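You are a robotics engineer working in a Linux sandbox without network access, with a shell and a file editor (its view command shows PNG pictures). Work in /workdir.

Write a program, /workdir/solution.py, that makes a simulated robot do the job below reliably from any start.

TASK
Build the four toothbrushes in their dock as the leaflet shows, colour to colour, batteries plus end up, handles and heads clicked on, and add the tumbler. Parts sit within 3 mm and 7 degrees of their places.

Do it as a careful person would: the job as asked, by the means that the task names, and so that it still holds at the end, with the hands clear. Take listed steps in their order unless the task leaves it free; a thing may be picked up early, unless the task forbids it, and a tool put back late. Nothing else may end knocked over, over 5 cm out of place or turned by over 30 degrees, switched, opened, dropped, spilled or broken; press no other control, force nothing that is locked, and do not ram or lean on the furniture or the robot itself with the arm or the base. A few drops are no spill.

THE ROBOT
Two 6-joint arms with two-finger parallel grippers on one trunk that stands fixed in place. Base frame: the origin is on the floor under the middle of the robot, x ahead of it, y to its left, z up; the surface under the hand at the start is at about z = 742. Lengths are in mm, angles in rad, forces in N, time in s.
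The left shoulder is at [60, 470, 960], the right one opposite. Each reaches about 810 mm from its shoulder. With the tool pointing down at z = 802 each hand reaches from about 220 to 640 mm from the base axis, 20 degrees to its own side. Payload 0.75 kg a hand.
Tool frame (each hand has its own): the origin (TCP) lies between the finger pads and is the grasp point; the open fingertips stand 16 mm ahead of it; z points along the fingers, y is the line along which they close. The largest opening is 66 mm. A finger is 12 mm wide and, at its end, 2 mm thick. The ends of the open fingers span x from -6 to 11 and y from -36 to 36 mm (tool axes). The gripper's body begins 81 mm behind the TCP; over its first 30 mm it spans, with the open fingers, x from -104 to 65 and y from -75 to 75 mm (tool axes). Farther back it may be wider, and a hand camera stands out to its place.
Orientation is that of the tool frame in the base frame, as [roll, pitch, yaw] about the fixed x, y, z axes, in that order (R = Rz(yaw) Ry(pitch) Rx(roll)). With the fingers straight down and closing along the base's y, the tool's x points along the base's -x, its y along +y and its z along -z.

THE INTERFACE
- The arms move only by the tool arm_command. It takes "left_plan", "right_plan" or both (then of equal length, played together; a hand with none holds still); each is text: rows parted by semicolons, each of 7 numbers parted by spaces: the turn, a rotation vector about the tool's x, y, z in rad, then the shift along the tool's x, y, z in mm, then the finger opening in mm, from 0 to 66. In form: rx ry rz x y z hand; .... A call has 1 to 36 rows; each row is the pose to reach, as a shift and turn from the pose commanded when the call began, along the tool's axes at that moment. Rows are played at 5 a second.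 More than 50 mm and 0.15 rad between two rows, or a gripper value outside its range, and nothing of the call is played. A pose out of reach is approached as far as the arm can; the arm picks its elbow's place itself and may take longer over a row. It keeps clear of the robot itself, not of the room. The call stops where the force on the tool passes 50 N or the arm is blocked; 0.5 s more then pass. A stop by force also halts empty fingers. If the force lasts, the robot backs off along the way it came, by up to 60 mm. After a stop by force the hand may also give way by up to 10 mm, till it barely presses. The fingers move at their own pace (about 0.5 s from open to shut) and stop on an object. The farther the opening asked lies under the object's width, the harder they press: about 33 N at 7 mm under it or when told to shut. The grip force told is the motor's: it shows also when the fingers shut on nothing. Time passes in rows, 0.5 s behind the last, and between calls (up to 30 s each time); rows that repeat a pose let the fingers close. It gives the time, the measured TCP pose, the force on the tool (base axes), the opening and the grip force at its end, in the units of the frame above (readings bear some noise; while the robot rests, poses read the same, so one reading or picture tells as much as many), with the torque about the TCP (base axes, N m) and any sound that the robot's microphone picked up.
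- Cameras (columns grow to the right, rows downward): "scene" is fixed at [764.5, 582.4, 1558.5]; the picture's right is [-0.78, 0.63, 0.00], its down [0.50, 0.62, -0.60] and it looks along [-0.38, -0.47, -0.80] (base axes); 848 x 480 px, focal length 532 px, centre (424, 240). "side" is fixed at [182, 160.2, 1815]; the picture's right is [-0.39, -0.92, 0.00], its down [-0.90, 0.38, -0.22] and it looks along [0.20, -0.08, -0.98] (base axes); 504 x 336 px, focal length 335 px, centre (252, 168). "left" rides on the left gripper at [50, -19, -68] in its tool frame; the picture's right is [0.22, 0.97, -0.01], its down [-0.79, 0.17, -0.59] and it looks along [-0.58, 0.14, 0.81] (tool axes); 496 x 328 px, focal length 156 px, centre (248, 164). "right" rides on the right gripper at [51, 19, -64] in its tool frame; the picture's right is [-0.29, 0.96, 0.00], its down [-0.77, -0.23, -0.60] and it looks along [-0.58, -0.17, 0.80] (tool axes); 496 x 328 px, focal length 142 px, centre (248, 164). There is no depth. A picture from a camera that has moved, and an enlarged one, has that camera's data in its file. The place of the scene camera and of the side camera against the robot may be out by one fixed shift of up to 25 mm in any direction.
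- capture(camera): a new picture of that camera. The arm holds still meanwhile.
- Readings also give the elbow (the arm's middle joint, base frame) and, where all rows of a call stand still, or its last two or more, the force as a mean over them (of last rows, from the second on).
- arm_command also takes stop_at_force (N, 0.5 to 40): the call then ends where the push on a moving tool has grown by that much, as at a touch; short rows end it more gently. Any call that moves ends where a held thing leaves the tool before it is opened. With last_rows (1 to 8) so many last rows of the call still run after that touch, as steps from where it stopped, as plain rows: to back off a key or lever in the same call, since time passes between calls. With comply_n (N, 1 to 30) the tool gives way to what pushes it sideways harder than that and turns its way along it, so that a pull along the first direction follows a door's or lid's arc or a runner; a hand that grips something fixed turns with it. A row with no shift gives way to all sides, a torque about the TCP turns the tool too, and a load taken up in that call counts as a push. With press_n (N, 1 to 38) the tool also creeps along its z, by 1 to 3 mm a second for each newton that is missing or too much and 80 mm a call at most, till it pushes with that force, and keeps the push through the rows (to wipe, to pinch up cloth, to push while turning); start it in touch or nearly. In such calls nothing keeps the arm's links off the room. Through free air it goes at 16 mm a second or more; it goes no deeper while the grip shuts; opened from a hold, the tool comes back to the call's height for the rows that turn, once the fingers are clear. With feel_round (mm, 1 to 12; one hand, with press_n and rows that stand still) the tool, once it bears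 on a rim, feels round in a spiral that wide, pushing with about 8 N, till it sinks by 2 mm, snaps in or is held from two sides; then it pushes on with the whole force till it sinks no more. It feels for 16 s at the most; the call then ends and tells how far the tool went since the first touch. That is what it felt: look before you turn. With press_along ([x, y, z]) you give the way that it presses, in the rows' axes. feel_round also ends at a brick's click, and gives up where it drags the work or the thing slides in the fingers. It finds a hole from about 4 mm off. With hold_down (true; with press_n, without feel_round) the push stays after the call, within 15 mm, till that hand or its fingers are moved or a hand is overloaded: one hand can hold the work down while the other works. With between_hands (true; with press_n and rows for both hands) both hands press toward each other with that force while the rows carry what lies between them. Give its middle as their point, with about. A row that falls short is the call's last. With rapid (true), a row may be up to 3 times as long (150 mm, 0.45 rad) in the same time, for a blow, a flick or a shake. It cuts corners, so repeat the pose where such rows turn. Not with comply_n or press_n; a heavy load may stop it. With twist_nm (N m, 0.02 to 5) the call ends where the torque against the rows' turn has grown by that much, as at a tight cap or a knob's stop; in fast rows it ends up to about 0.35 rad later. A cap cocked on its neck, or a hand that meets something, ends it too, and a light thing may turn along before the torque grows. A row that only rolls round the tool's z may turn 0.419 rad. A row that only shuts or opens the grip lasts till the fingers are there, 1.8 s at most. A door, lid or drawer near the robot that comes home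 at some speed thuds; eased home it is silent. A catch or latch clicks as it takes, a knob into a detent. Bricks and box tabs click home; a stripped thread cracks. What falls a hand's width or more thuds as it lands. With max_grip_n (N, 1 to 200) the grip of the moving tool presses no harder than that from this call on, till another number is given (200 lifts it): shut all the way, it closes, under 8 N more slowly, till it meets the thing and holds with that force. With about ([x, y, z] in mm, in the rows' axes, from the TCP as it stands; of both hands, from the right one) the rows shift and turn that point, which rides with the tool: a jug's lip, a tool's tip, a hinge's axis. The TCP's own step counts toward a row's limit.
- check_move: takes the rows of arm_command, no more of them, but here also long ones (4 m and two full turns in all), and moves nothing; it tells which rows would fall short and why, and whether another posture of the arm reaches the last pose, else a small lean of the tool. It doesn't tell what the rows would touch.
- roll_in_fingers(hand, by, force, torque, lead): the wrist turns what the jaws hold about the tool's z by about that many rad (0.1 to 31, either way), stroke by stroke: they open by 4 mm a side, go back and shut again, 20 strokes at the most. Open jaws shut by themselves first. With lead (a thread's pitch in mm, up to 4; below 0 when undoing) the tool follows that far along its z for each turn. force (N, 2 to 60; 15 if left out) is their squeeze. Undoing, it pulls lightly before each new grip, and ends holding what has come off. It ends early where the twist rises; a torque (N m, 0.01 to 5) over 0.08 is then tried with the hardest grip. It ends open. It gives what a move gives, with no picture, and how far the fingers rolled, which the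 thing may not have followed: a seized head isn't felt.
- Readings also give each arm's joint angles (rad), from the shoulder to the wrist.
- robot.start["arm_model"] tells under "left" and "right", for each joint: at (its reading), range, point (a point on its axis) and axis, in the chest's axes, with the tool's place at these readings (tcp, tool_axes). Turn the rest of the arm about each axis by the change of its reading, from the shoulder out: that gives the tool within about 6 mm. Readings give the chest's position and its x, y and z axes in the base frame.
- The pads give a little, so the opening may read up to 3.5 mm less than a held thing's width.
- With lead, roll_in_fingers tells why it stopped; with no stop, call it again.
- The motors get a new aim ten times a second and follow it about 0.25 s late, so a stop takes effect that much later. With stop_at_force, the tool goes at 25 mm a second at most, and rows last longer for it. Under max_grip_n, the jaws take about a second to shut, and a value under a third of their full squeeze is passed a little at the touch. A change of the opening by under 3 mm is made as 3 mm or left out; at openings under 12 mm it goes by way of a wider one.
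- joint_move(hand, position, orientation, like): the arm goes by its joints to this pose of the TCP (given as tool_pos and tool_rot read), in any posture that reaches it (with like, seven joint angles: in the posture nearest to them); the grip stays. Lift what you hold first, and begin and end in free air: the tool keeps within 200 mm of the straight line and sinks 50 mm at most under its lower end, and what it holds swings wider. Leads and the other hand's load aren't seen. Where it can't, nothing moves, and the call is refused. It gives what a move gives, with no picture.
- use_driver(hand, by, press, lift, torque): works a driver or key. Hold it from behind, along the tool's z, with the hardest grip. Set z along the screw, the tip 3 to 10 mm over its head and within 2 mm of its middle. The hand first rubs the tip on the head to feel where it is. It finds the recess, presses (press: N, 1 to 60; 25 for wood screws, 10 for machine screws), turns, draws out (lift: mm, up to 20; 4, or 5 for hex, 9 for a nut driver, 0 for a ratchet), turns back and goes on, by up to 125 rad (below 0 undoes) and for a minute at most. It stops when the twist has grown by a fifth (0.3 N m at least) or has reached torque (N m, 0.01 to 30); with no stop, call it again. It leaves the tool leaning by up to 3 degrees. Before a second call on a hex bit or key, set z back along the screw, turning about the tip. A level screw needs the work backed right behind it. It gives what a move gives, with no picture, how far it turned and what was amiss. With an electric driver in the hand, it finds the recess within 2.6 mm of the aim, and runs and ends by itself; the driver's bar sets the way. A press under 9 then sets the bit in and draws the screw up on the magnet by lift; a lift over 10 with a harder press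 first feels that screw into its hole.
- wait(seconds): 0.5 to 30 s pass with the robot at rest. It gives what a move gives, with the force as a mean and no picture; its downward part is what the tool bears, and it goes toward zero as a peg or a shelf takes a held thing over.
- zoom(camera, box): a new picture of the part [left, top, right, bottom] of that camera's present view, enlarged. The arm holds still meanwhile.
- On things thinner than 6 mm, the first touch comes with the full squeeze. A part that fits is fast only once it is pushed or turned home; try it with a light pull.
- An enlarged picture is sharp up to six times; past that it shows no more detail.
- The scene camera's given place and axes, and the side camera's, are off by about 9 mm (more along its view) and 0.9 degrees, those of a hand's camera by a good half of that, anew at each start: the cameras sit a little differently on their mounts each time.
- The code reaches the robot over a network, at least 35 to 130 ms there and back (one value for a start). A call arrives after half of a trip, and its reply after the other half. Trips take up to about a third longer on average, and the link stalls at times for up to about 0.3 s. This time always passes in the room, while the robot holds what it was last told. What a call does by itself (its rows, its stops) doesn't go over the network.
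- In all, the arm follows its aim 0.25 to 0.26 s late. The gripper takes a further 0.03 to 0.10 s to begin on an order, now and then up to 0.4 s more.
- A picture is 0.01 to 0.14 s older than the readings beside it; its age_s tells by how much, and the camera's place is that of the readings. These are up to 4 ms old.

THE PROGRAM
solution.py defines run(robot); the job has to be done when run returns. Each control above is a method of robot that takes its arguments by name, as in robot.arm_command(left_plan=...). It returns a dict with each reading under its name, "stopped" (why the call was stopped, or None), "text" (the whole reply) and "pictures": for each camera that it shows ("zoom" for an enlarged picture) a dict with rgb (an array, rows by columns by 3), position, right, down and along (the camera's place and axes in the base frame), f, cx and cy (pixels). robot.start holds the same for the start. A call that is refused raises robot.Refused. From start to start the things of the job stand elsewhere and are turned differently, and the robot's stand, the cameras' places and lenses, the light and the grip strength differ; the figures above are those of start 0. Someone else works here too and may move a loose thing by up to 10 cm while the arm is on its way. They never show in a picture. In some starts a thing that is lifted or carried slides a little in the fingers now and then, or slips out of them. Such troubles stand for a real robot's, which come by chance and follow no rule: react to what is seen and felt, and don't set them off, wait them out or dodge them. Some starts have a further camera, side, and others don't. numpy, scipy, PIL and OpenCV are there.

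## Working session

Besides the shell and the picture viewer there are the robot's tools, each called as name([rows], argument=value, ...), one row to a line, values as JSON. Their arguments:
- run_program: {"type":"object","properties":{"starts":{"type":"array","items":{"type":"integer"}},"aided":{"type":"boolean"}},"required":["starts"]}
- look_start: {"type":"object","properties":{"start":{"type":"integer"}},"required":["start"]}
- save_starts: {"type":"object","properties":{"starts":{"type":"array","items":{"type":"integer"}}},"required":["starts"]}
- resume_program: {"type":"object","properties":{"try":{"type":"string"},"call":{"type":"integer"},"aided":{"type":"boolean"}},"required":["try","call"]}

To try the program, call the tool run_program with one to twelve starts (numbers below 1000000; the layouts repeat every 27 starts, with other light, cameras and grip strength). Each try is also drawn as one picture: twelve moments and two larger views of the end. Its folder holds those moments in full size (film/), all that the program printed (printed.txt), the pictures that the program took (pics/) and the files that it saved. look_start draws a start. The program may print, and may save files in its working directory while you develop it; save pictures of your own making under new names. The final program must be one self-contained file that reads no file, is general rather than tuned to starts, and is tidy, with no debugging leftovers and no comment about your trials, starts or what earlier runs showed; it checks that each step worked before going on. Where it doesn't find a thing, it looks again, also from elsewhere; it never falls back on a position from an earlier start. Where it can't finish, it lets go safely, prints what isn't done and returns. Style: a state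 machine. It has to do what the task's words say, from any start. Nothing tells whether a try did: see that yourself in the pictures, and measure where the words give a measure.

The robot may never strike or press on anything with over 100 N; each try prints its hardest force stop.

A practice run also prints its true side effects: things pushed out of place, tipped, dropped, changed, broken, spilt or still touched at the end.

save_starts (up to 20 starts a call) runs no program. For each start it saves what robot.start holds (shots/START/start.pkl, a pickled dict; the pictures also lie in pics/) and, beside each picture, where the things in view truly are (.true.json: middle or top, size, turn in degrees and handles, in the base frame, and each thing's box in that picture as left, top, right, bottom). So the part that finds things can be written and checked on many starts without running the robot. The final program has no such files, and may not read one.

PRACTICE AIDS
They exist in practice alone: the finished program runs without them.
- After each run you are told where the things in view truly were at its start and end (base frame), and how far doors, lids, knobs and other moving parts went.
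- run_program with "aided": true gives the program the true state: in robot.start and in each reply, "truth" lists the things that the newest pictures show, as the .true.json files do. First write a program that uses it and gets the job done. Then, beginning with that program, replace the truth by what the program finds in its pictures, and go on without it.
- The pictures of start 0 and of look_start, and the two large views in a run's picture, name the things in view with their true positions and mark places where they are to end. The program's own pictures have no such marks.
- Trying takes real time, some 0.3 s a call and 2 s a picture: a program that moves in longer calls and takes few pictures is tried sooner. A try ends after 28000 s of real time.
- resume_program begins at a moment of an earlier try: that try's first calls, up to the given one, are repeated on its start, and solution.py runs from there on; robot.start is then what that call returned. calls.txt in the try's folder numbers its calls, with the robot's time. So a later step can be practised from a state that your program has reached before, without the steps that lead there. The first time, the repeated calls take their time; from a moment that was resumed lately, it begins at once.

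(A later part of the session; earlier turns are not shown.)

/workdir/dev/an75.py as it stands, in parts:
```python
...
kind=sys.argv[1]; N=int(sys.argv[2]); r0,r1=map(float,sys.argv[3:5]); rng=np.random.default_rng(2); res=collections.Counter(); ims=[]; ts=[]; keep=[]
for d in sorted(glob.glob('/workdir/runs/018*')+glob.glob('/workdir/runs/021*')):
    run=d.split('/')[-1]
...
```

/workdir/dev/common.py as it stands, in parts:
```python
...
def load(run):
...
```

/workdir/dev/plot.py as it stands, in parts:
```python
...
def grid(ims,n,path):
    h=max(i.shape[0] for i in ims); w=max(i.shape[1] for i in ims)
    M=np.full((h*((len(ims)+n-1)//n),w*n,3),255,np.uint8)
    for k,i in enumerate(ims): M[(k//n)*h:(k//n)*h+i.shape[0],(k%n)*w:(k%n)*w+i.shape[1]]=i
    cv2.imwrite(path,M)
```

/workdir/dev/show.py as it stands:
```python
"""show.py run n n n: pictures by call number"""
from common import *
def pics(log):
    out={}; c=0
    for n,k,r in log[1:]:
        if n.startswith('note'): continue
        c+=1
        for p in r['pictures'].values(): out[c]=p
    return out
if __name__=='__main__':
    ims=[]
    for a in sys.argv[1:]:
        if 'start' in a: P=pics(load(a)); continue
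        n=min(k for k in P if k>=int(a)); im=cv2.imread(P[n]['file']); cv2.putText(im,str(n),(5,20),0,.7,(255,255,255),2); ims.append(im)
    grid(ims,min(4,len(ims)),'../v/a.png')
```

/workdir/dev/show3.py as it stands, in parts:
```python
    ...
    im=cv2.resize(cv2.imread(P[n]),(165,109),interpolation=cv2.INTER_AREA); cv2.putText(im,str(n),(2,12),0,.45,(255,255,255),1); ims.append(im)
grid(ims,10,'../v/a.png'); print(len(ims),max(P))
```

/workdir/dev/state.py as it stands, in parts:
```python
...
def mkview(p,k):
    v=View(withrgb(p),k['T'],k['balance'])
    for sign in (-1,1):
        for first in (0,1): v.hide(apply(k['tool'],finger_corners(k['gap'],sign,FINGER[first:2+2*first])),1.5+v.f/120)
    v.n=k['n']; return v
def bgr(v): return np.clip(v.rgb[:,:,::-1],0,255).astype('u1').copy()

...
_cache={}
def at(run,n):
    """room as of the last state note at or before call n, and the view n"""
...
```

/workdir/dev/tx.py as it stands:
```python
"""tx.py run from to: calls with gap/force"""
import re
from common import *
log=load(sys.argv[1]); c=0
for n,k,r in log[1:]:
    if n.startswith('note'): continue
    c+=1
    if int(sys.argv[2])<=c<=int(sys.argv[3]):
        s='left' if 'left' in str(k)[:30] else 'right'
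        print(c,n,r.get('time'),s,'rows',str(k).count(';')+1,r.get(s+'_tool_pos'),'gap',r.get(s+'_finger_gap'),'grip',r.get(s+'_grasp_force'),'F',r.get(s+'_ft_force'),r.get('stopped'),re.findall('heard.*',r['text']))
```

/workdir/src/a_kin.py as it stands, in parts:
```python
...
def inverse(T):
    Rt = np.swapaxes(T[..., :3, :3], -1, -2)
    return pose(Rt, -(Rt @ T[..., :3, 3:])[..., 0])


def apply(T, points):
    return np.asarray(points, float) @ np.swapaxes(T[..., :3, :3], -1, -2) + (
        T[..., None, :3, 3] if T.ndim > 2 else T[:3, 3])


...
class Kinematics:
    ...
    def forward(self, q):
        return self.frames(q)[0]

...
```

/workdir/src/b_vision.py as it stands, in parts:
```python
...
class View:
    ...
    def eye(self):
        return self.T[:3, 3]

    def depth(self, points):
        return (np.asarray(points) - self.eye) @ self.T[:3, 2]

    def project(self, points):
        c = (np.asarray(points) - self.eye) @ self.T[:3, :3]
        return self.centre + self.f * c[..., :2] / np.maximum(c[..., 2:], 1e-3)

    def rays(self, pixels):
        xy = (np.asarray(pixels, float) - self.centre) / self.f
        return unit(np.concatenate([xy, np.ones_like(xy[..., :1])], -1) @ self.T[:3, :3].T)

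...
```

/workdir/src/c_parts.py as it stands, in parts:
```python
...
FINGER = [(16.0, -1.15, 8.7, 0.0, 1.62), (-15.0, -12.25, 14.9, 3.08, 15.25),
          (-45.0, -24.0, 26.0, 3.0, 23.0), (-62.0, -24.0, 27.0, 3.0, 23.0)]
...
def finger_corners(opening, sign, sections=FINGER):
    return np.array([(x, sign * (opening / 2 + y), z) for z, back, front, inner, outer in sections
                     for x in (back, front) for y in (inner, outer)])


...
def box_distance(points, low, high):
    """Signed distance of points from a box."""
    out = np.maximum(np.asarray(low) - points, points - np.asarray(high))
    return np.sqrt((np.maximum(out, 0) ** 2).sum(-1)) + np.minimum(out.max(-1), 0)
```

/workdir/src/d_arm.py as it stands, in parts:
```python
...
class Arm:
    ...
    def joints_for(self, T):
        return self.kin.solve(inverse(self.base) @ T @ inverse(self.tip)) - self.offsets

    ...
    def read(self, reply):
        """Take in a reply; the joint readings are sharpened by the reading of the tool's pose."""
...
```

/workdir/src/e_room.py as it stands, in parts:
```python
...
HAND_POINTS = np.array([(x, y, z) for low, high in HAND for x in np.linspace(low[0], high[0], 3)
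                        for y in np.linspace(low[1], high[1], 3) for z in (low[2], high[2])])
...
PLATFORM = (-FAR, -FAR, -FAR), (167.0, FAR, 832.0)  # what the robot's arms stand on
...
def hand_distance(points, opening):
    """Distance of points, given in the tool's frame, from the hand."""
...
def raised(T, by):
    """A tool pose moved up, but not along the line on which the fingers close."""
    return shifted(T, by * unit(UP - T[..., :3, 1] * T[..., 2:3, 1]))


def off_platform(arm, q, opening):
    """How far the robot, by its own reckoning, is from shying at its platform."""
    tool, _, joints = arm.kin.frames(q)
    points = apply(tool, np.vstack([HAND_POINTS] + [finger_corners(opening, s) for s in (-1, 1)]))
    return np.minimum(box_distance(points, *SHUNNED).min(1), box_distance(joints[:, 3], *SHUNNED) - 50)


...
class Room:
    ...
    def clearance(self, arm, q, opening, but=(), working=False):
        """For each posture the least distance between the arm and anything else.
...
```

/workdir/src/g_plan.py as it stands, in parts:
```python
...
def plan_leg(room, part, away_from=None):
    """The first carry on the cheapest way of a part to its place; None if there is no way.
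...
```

```bash
cd /workdir/dev && python tx.py 024_start14 220 244 | cut -c1-250; python show.py 024_start14 221 222 226 235 236 239; cat > an79.py <<'EOF'
from state import *
run='024_start14'
log=load(run); c=0
for n,k,r in log[1:]:
    if n.startswith('note'): continue
    c+=1
    if c in (225,227,228,240,241): print(c,r['text'],'\n')
EOF
python an79.py | cut -c1-300; ls ../runs/024_start14/film | head -20
```

```text
220 arm_command 315.9 left rows 13 [256.5, 578.5, 818.1] gap 39.5 grip 0.1 F [0.8, -0.5, 1.1] None []
221 zoom None left rows 1 None gap None grip None F None None []
222 capture None left rows 1 None gap None grip None F None None []
223 arm_command 317.4 left rows 2 [255.7, 578.8, 818.6] gap 34.4 grip 0.1 F [-0.9, 0.1, 2.4] None []
224 arm_command 325.2 left rows 36 [206.9, 621.9, 833.7] gap 33.6 grip 0.0 F [3.7, 5.1, 3.9] None []
225 arm_command 326.2 left rows 2 [206.9, 621.9, 833.7] gap 33.6 grip 0.0 F [4.1, 6.1, 5.0] None []
226 zoom None left rows 1 None gap None grip None F None None []
227 arm_command 327.9 left rows 5 [209.4, 618.3, 819.3] gap 33.6 grip 0.0 F [9.5, 1.0, 7.1] None []
228 arm_command 329.6 left rows 8 [212.3, 617.9, 795.8] gap 34.7 grip 1.5 F [2.4, -3.1, 6.8] stopped in row 7 (left hand): the force on the tool passed its limit at 58 N (the readings are from after the stop) (hand on the robot's body); the commanded
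229 joint_move 330.5 left rows 1 [211.9, 617.8, 796.0] gap 34.2 grip 0.0 F [1.5, -0.8, 3.5] None []
230 arm_command 331.5 left rows 2 [211.9, 617.8, 796.1] gap 34.2 grip 0.0 F [0.9, -1.2, 2.4] None []
231 arm_command 333.3 left rows 6 [210.9, 617.9, 820.9] gap 33.9 grip 0.1 F [5.5, 1.5, -8.4] None []
232 arm_command 335.1 left rows 6 [208.5, 619.5, 846.8] gap 34.4 grip 0.0 F [0.7, -0.1, -5.5] None []
233 arm_command 336.8 left rows 6 [206.9, 619.8, 872.6] gap 34.4 grip 0.0 F [-0.5, 0.5, -4.0] None []
234 arm_command 339.6 left rows 11 [204.0, 620.6, 872.1] gap 34.4 grip 0.0 F [-4.0, -2.1, 0.4] None []
235 zoom None left rows 1 None gap None grip None F None None []
236 capture None left rows 1 None gap None grip None F None None []
237 arm_command 343.5 left rows 2 [204.0, 620.6, 872.1] gap 34.4 grip 0.1 F [-4.3, -2.2, 0.5] None []
238 arm_command 346.1 left rows 10 [189.3, 624.9, 828.1] gap 34.4 grip 0.1 F [-2.9, -2.5, 2.7] None []
239 zoom None left rows 1 None gap None grip None F None None []
240 arm_command 347.6 left rows 4 [189.1, 625.0, 816.6] gap 34.4 grip 0.0 F [1.1, 1.2, 2.6] None []
241 arm_command 349.6 left rows 7 [189.5, 623.4, 778.0] gap 34.4 grip 0.0 F [-3.9, -2.6, 3.3] None []
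242 arm_command 350.7 left rows 2 [189.5, 623.4, 777.9] gap 25.5 grip 33.0 F [-2.4, -1.5, 5.2] None []
243 arm_command 352.7 left rows 7 [188.2, 623.5, 827.9] gap 25.5 grip 32.9 F [-1.2, 0.0, -5.5] None []
244 zoom None left rows 1 None gap None grip None F None None []
225 time: 326.2
left_tool_pos: [206.9, 621.9, 833.7]
left_tool_rot: [-3.065, 0.834, -0.777]
left_ft_force: [4.1, 6.1, 5.0]
left_wrist_torque: [-0.12, 0.17, -0.04]
left_finger_gap: 33.6
left_grasp_force: 0.0
left_joint angles: [-0.155, 0.209, 0.0, 2.508, -0.798, 1.098, 2.801]
left_elbow: [179.0, 489.0, 1240.9]
right_tool_pos: [333.0, -470.1, 1117.0]
right_tool_rot: [-3.141, 0.045, -3.141]
right_ft_force: [1.2, -0.6, -3.2]
right_wrist_torque: [0.02, -0.16, -0.01]
right_finger_gap: 66.1
right_grasp_force: 0.1
right_joint angles: [0.0, -0.298, 0.0, 1.695, 0.0, 1.7, -0.002]
right_elbow: [29.1, -469.9, 1264.0]
left joints allow a turn about the tool's z of: [5.76, -0.175]
chest position: [-0.0, -0.0, 959.9]
chest axes: [[1.0, 0.0, 0.0], [0.0, 1.0, 0.0], [0.0, 0.0, 1.0]] 

227 time: 327.9
left_tool_pos: [209.4, 618.3, 819.3]
left_tool_rot: [-3.044, 0.827, -0.806]
left_ft_force: [9.5, 1.0, 7.1]
left_wrist_torque: [0.01, 0.36, 0.29]
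left_finger_gap: 33.6
left_grasp_force: 0.0
left_joint angles: [-0.122, 0.257, 0.0, 2.527, -0.843, 1.042, 2.868]
left_elbow: [193.1, 486.1, 1235.1]
right_tool_pos: [333.0, -470.2, 1117.0]
right_tool_rot: [-3.141, 0.045, -3.141]
right_ft_force: [1.0, 0.8, -2.2]
right_wrist_torque: [0.01, -0.19, 0.02]
right_finger_gap: 66.1
right_grasp_force: 0.1
right_joint angles: [0.0, -0.298, 0.0, 1.695, 0.0, 1.7, -0.002]
right_elbow: [29.1, -469.9, 1264.0]
left joints allow a turn about the tool's z of: [0.524, -0.175]
chest position: [-0.0, -0.0, 959.9]
chest axes: [[1.0, 0.0, 0.0], [0.0, 1.0, 0.0], [0.0, 0.0, 1.0]] 

228 time: 329.6
left_tool_pos: [212.3, 617.9, 795.8]
left_tool_rot: [-3.077, 0.843, -0.868]
left_ft_force: [2.4, -3.1, 6.8]
left_wrist_torque: [-0.3, 0.03, 0.02]
left_finger_gap: 34.7
left_grasp_force: 1.5
left_joint angles: [-0.108, 0.368, 0.0, 2.515, -0.897, 0.99, 2.929]
left_elbow: [223.2, 488.1, 1218.1]
right_tool_pos: [333.1, -470.0, 1116.7]
right_tool_rot: [3.14, 0.045, -3.141]
right_ft_force: [0.1, 0.7, -1.3]
right_wrist_torque: [-0.08, -0.15, -0.03]
right_finger_gap: 66.1
right_grasp_force: 0.1
right_joint angles: [-0.002, -0.298, 0.0, 1.695, 0.002, 1.7, -0.002]
right_elbow: [29.1, -469.9, 1264.0]
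left joints allow a turn about the tool's z of: [4.538, 0.0]
chest position: [-0.1, -0.3, 959.9]
chest axes: [[1.0, 0.0, 0.0001], [0.0, 1.0, 0.0003], [-0.0001, -0.0003, 1.0]]
stops so far: 1, the hardest at 58 N
stopped in row 7 (left hand): the force on the tool passed its limit at 58 N (the readings are from after the stop) (hand on the robot's body); the commanded pose is now the measured one 

240 time: 347.6
left_tool_pos: [189.1, 625.0, 816.6]
left_tool_rot: [-3.054, 0.668, 0.04]
left_ft_force: [1.1, 1.2, 2.6]
left_wrist_torque: [-0.07, 0.18, 0.07]
left_finger_gap: 34.4
left_grasp_force: 0.0
left_joint angles: [-0.513, 0.278, 0.0, 2.337, -0.407, 1.138, 2.927]
left_elbow: [182.0, 538.9, 1231.9]
right_tool_pos: [333.1, -470.0, 1116.7]
right_tool_rot: [3.138, 0.046, 3.14]
right_ft_force: [0.0, 1.1, 0.0]
right_wrist_torque: [-0.05, -0.12, 0.0]
right_finger_gap: 66.1
right_grasp_force: 0.1
right_joint angles: [-0.002, -0.298, 0.0, 1.695, 0.003, 1.7, -0.002]
right_elbow: [29.1, -469.9, 1264.0]
left joints allow a turn about the tool's z of: [0.175, 0.0]
chest position: [-0.0, -0.0, 959.9]
chest axes: [[1.0, 0.0, 0.0], [0.0, 1.0, 0.0], [0.0, 0.0, 1.0]]
stops so far: 1, the hardest at 58 N 

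241 time: 349.6
left_tool_pos: [189.5, 623.4, 778.0]
left_tool_rot: [-3.058, 0.665, 0.035]
left_ft_force: [-3.9, -2.6, 3.3]
left_wrist_torque: [-0.07, 0.22, 0.09]
left_finger_gap: 34.4
left_grasp_force: 0.0
left_joint angles: [-0.508, 0.41, 0.0, 2.337, -0.431, 1.014, 2.985]
left_elbow: [211.9, 555.0, 1210.9]
right_tool_pos: [333.1, -470.0, 1116.7]
right_tool_rot: [3.138, 0.046, 3.14]
right_ft_force: [-0.5, 0.7, -0.5]
right_wrist_torque: [-0.03, -0.12, -0.06]
right_finger_gap: 66.1
right_grasp_force: 0.0
right_joint angles: [-0.002, -0.298, 0.0, 1.695, 0.003, 1.7, -0.002]
right_elbow: [29.1, -469.9, 1264.0]
left joints allow a turn about the tool's z of: [5.934, 0.0]
chest position: [-0.0, -0.0, 959.9]
chest axes: [[1.0, 0.0, 0.0], [0.0, 1.0, 0.0], [0.0, 0.0, 1.0]]
stops so far: 1, the hardest at 58 N 

00_0s.png
01_51s.png
02_100s.png
03_158s.png
04_223s.png
05_309s.png
06_385s.png
07_531s.png
08_752s.png
09_938s.png
10_1096s.png
11_1232s.png
```

View /workdir/v/a.png

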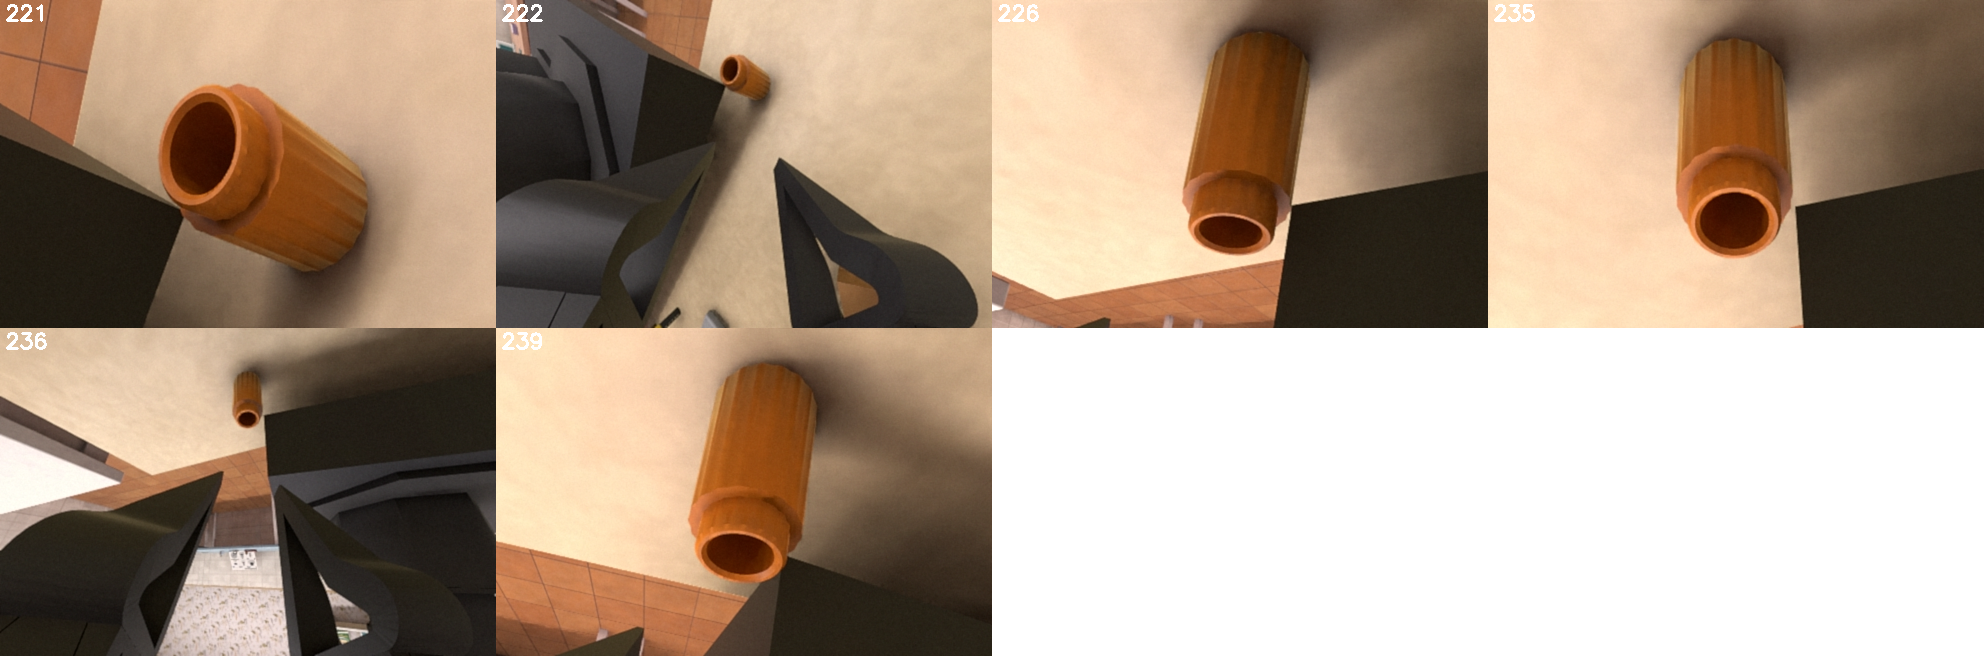

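View /workdir/runs/024_start14/film.png

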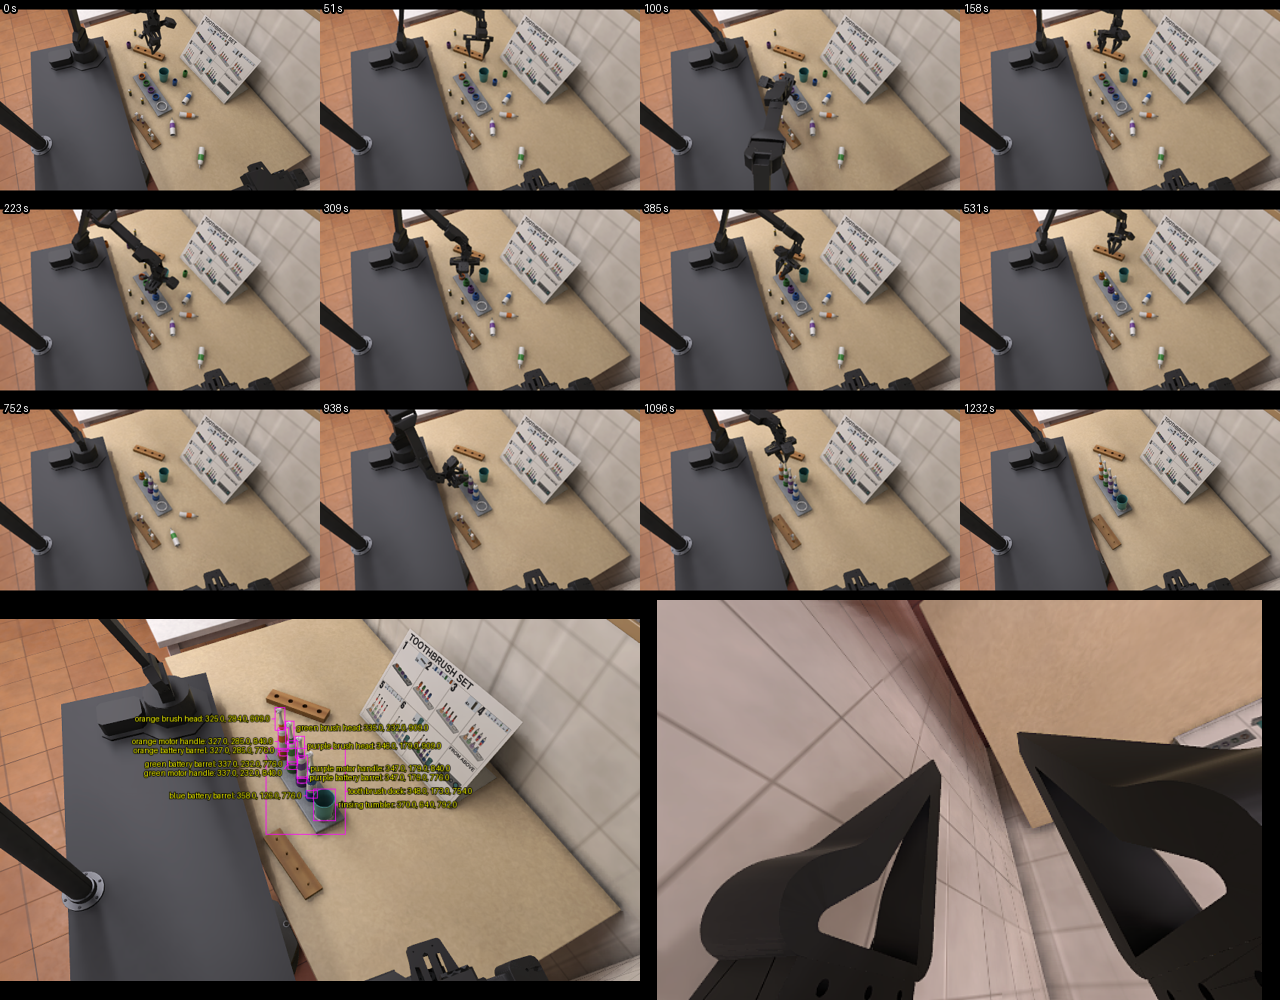

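```bash
cd /workdir/dev && cat > an79.py <<'EOF'
from state import *
run='024_start14'
room,_=at(run,223); arm=room.arms[0]; p=room.part
log=load(run); c=0
print('errors',arm.offsets.round(3),arm.base[:3,3], p.T[:3,3], room.table)
leg=plan_leg(room,p); goal=p.T@inverse(leg.grip.pose); print('goal',goal[:3,3],'q',arm.joints_for(goal).round(3),'read',arm.kin.forward(arm.joints_for(goal))[:3,3], 'raised',arm.kin.forward(arm.joints_for(raised(goal,leg.grip.rise)))[:3,3], leg.grip.rise)
for n,k,r in log[1:]:
    if n.startswith('note'): continue
    c+=1
    if c in (225,227,228,240,241):
        arm.read(r); T=arm.tool
        P=np.vstack([HAND_POINTS]+[finger_corners(arm.gap,s) for s in (-1,1)])
        W=apply(T,P); d=box_distance(W,*PLATFORM); k=np.argsort(d)[:3]
        print(c,T[:3,3].round(1),arm.q.round(3),[(P[i].round(),W[i].round(),d[i].round(1)) for i in k], off_platform(arm,arm.q[None],arm.gap), room.clearance(arm,arm.q[None],arm.gap,[p],True))
        edge=np.array([(167,y,832) for y in range(400,640,2)],float); hd=hand_distance(apply(inverse(T),edge),arm.gap); print('   edge',hd.min().round(1),edge[hd.argmin()],apply(inverse(T),edge[hd.argmin()]).round())
T=goal; hd=hand_distance(apply(inverse(T),edge),leg.grip.opening); print('goal   edge',hd.min().round(1),edge[hd.argmin()],apply(inverse(T),edge[hd.argmin()]).round())
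print(FINGER)
EOF
python an79.py; grep -n "FINGER" -B1 -A6 ../src/c_parts.py | head -60
```

```text
errors [-0.03 -0.    0.    0.09 -0.01 -0.04] [1.3  0.63 1.16] [189.29 615.3  735.24] 734.0459306404048
goal [193.81 611.5  772.19] q [-0.15  0.43  2.5  -0.86  0.95  2.98] read [202.06 616.84 778.08] raised [201.01 618.21 829.62] 49.518822493937265
225 [199.6 615.6 825.5] [-0.15  0.21  2.51 -0.8   1.1   2.8 ] [(array([-1., 18., 16.]), array([178., 610., 815.]), np.float64(11.1)), (array([-1., 17., 16.]), array([179., 612., 815.]), np.float64(12.2)), (array([ 9., 18., 16.]), array([183., 606., 808.]), np.float64(16.1))] [7.11] [11.09]
   edge 13.4 [167. 600. 832.] [-14.  34.   5.]
227 [201.2 612.8 811.8] [-0.12  0.26  2.53 -0.84  1.04  2.87] [(array([-12.,  32., -15.]), array([179., 589., 831.]), np.float64(12.5)), (array([-1., 18., 16.]), array([180., 609., 801.]), np.float64(12.6)), (array([-1., 17., 16.]), array([181., 610., 801.]), np.float64(13.8))] [7.73] [11.73]
   edge 14.3 [167. 588. 832.] [-19.  41. -10.]
228 [203.  613.2 789.2] [-0.11  0.37  2.52 -0.9   0.99  2.93] [(array([-12.,  33., -15.]), array([181., 589., 808.]), np.float64(13.5)), (array([-1., 19., 16.]), array([181., 610., 779.]), np.float64(13.6)), (array([-1., 17., 16.]), array([182., 611., 779.]), np.float64(14.8))] [9.71] [13.53]
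   edge 17.8 [167. 578. 832.] [-30.  50. -31.]
240 [193.5 617.1 810.3] [-0.51  0.28  2.34 -0.41  1.14  2.93] [(array([ -1., -19.,  16.]), array([182., 635., 798.]), np.float64(15.0)), (array([ -1., -17.,  16.]), array([182., 634., 798.]), np.float64(15.1)), (array([-1., 17., 16.]), array([184., 599., 798.]), np.float64(17.1))] [-0.01] [3.99]
   edge 25.4 [167. 638. 832.] [-33. -22.  -2.]
241 [193.  615.9 772.3] [-0.51  0.41  2.34 -0.43  1.01  2.98] [(array([ -1., -19.,  16.]), array([181., 634., 760.]), np.float64(14.4)), (array([ -1., -17.,  16.]), array([181., 633., 760.]), np.float64(14.5)), (array([-1., 17., 16.]), array([184., 598., 760.]), np.float64(16.6))] [0.43] [4.43]
   edge 35.9 [167. 638. 832.] [-55. -24. -33.]
goal   edge 13.6 [167. 524. 832.] [-16.  84. -69.]
[(16.0, -1.15, 8.7, 0.0, 1.62), (-15.0, -12.25, 14.9, 3.08, 15.25), (-45.0, -24.0, 26.0, 3.0, 23.0), (-62.0, -24.0, 27.0, 3.0, 23.0)]
36-# Sections of a finger in the tool's frame: z, x from and to, y from and to beyond the opening.
37:FINGER = [(16.0, -1.15, 8.7, 0.0, 1.62), (-15.0, -12.25, 14.9, 3.08, 15.25),
38-          (-45.0, -24.0, 26.0, 3.0, 23.0), (-62.0, -24.0, 27.0, 3.0, 23.0)]
39-PADS = (3.0, 0.0, 8.0)  # the middle between the fingers' pads, in the tool's frame
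40-
41-
42-def part_model(kind, colour, scale):
43-    """A part stands on z = 0; the bristles of a head point along -y."""
--
61-
62:def finger_corners(opening, sign, sections=FINGER):
63-    return np.array([(x, sign * (opening / 2 + y), z) for z, back, front, inner, outer in sections
64-                     for x in (back, front) for y in (inner, outer)])
65-
66-
67-def fingertips_model(opening):
68:    return [(Convex(finger_corners(opening, sign, FINGER[:2]), BLACK, -5.0), np.eye(4), BLACK)
69-            for sign in (-1, 1)]
70-
71-
72-# Per kind: the height of its most telling patch of colour, how it lies (height of that point
73-# and tilt in degrees) and spheres along its axis (height, radius) that stand for its bulk.
74-MARK = {"barrel": 24.0, "battery": 20.0, "handle": 49.0, "head": 10.0, "tumbler": 42.0}
```

```bash
cd /workdir/dev; cat > an80.py <<'EOF'
from state import *
run='024_start14'
obs={221:(185,210),226:(1293-992,206),235:(1796-1488,206),222:(724-496,87),236:(264,415-328)}
A=[];b=[]
for n,px in obs.items():
    _,v=at(run,n); u=v.rays(np.array([px],float))[0]; P=np.eye(3)-np.outer(u,u); A.append(P); b.append(P@v.eye)
X=np.linalg.lstsq(np.vstack(A),np.concatenate(b),rcond=None)[0]; print(X,[np.linalg.norm(P@X-c).round(1) for P,c in zip(A,b)])
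obs={222:(646-496,57),236:(270,477-328)}
A=[];b=[]
for n,px in obs.items():
    _,v=at(run,n); u=v.rays(np.array([px],float))[0]; P=np.eye(3)-np.outer(u,u); A.append(P); b.append(P@v.eye)
X=np.linalg.lstsq(np.vstack(A),np.concatenate(b),rcond=None)[0]; print(X,[np.linalg.norm(P@X-c).round(1) for P,c in zip(A,b)])
EOF
python an80.py; cd ..; grep -l "robot's body" runs/*/printed.txt
```

```text
[182.54 602.82 770.26] [np.float64(1.0), np.float64(0.4), np.float64(0.4), np.float64(1.4), np.float64(0.3)]
[182.19 601.18 834.19] [np.float64(0.2), np.float64(0.2)]
runs/011_start0/printed.txt
runs/022_start17/printed.txt
runs/024_start14/printed.txt
```

```bash
cd /workdir/dev && cat > an81.py <<'EOF'
from state import *
ims=[]
for d in sorted(glob.glob('/workdir/runs/024*'))+sorted(glob.glob('/workdir/runs/018*'))[:4]:
    run=d.split('/')[-1]; at(run,100); V=__import__('state')._cache[run][2]
    best=None
    for n,(p,k) in V.items():
        if p['f']>170 or n<60: continue
        T=k['T']; 
        ys=np.linspace(-600,600,121); P=np.c_[np.full(121,178),ys,np.full(121,800)]
        L=apply(inverse(T),P); ok=(L[:,2]>60)&(abs(L[:,0]/L[:,2])<1.2)&(L[:,1]/L[:,2]<-0.1)&(L[:,1]/L[:,2]>-.9)
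        s=(ok/np.maximum(np.linalg.norm(L,axis=1),100)**2).sum()
        if best is None or s>best[0]: best=(s,n)
    v=mkview(*V[best[1]]); im=cv2.resize(np.clip(bgr(v)*1.5,0,255).astype('u1'),None,fx=1.3,fy=1.3)
    for x,z,c in ((167,832,(0,255,255)),(178,832,(0,0,255)),(178,768,(0,255,0))):
        P=np.c_[np.full(61,x),np.linspace(-600,600,61),np.full(61,z)]
        for q,dd in zip(v.project(P),v.depth(P)):
            if dd>30: cv2.circle(im,(int(q[0]*1.3),int(q[1]*1.3)),1,c,-1)
    cv2.putText(im,run+' %d'%best[1],(5,20),0,.6,(255,255,255),2); ims.append(im)
grid(ims,3,'../v/a.png')
EOF
python an81.py; grep -n "robot's body" ../runs/011_start0/printed.txt ../runs/022_start17/printed.txt | cut -c1-300
```

```text
../runs/011_start0/printed.txt:1:right hand would fall short: row 6, 7, 8, 9, 10, 11, 12, 13, 14, 15, 16, 17, 18, 19, 20, 21, 22, 23, 24, 25, 26, 27, 28, 29, 30, 31, 32, 33, 34, 35, 36 (row 6: the arm would meet the robot's body; short by 4.0 mm and 0.0 rad; no clear posture reaches the last pose fr
../runs/022_start17/printed.txt:18:right hand out of reach, approached as far as the arm can: row 5 (row 5: the arm would meet the robot's body; short by 5.0 mm and 0.0 rad)Traceback (most recent call last):
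  File "/workdir/dev/an81.py", line 13, in <module>
    v=mkview(*V[best[1]]); im=cv2.resize(np.clip(bgr(v)*1.5,0,255).astype('u1'),None,fx=1.3,fy=1.3)
                ~~~~^^^
TypeError: 'NoneType' object is not subscriptable
```

View /workdir/v/a.png

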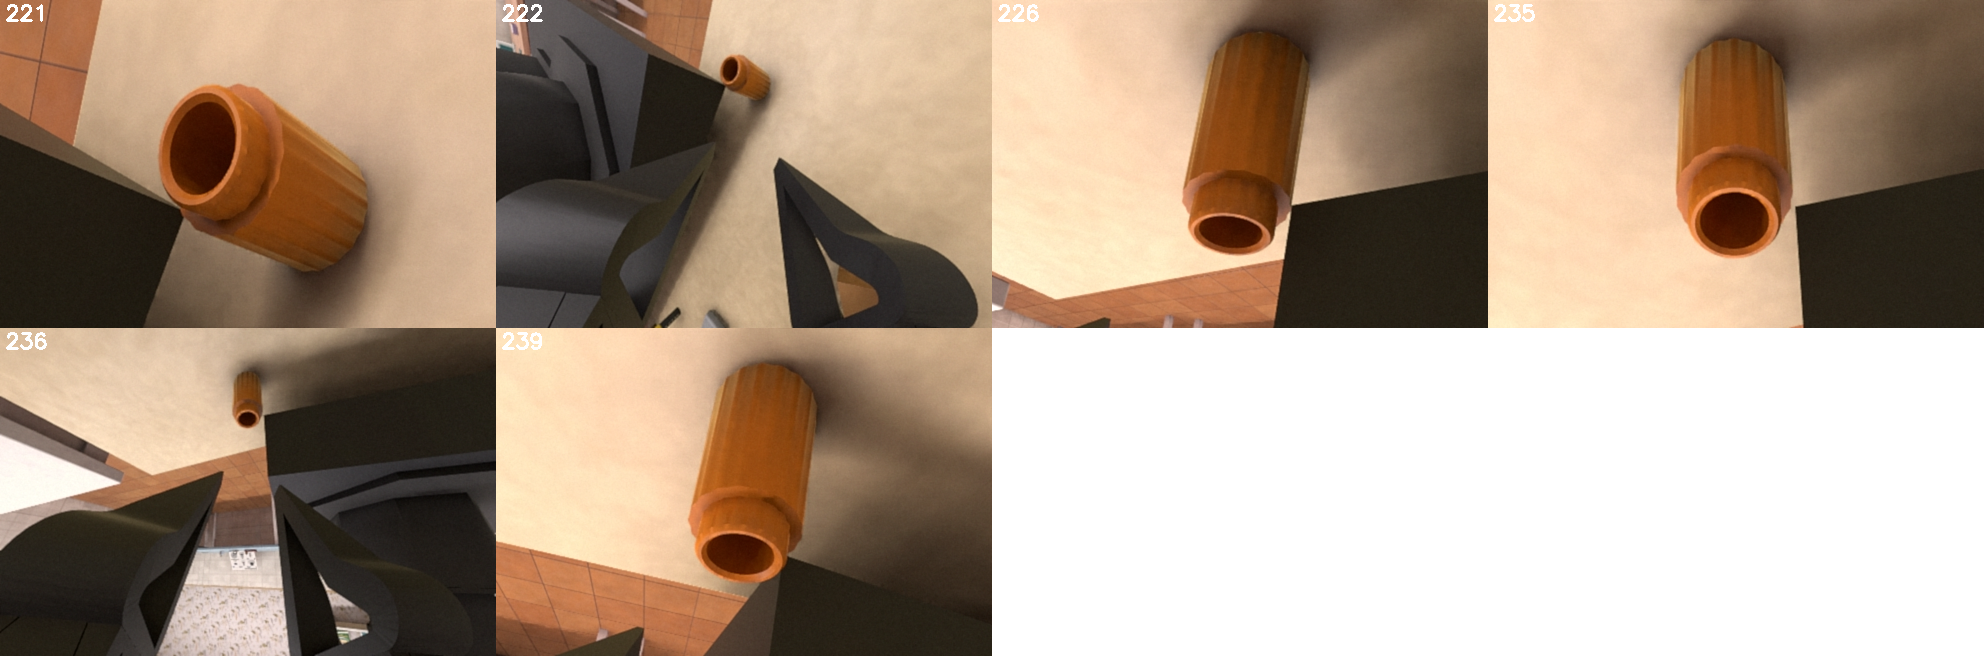

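```bash
cd /workdir/dev && sed -i "s/p\['f'\]>170/p['f']>200/" an81.py && python an81.py
```

```text
(no output)
```

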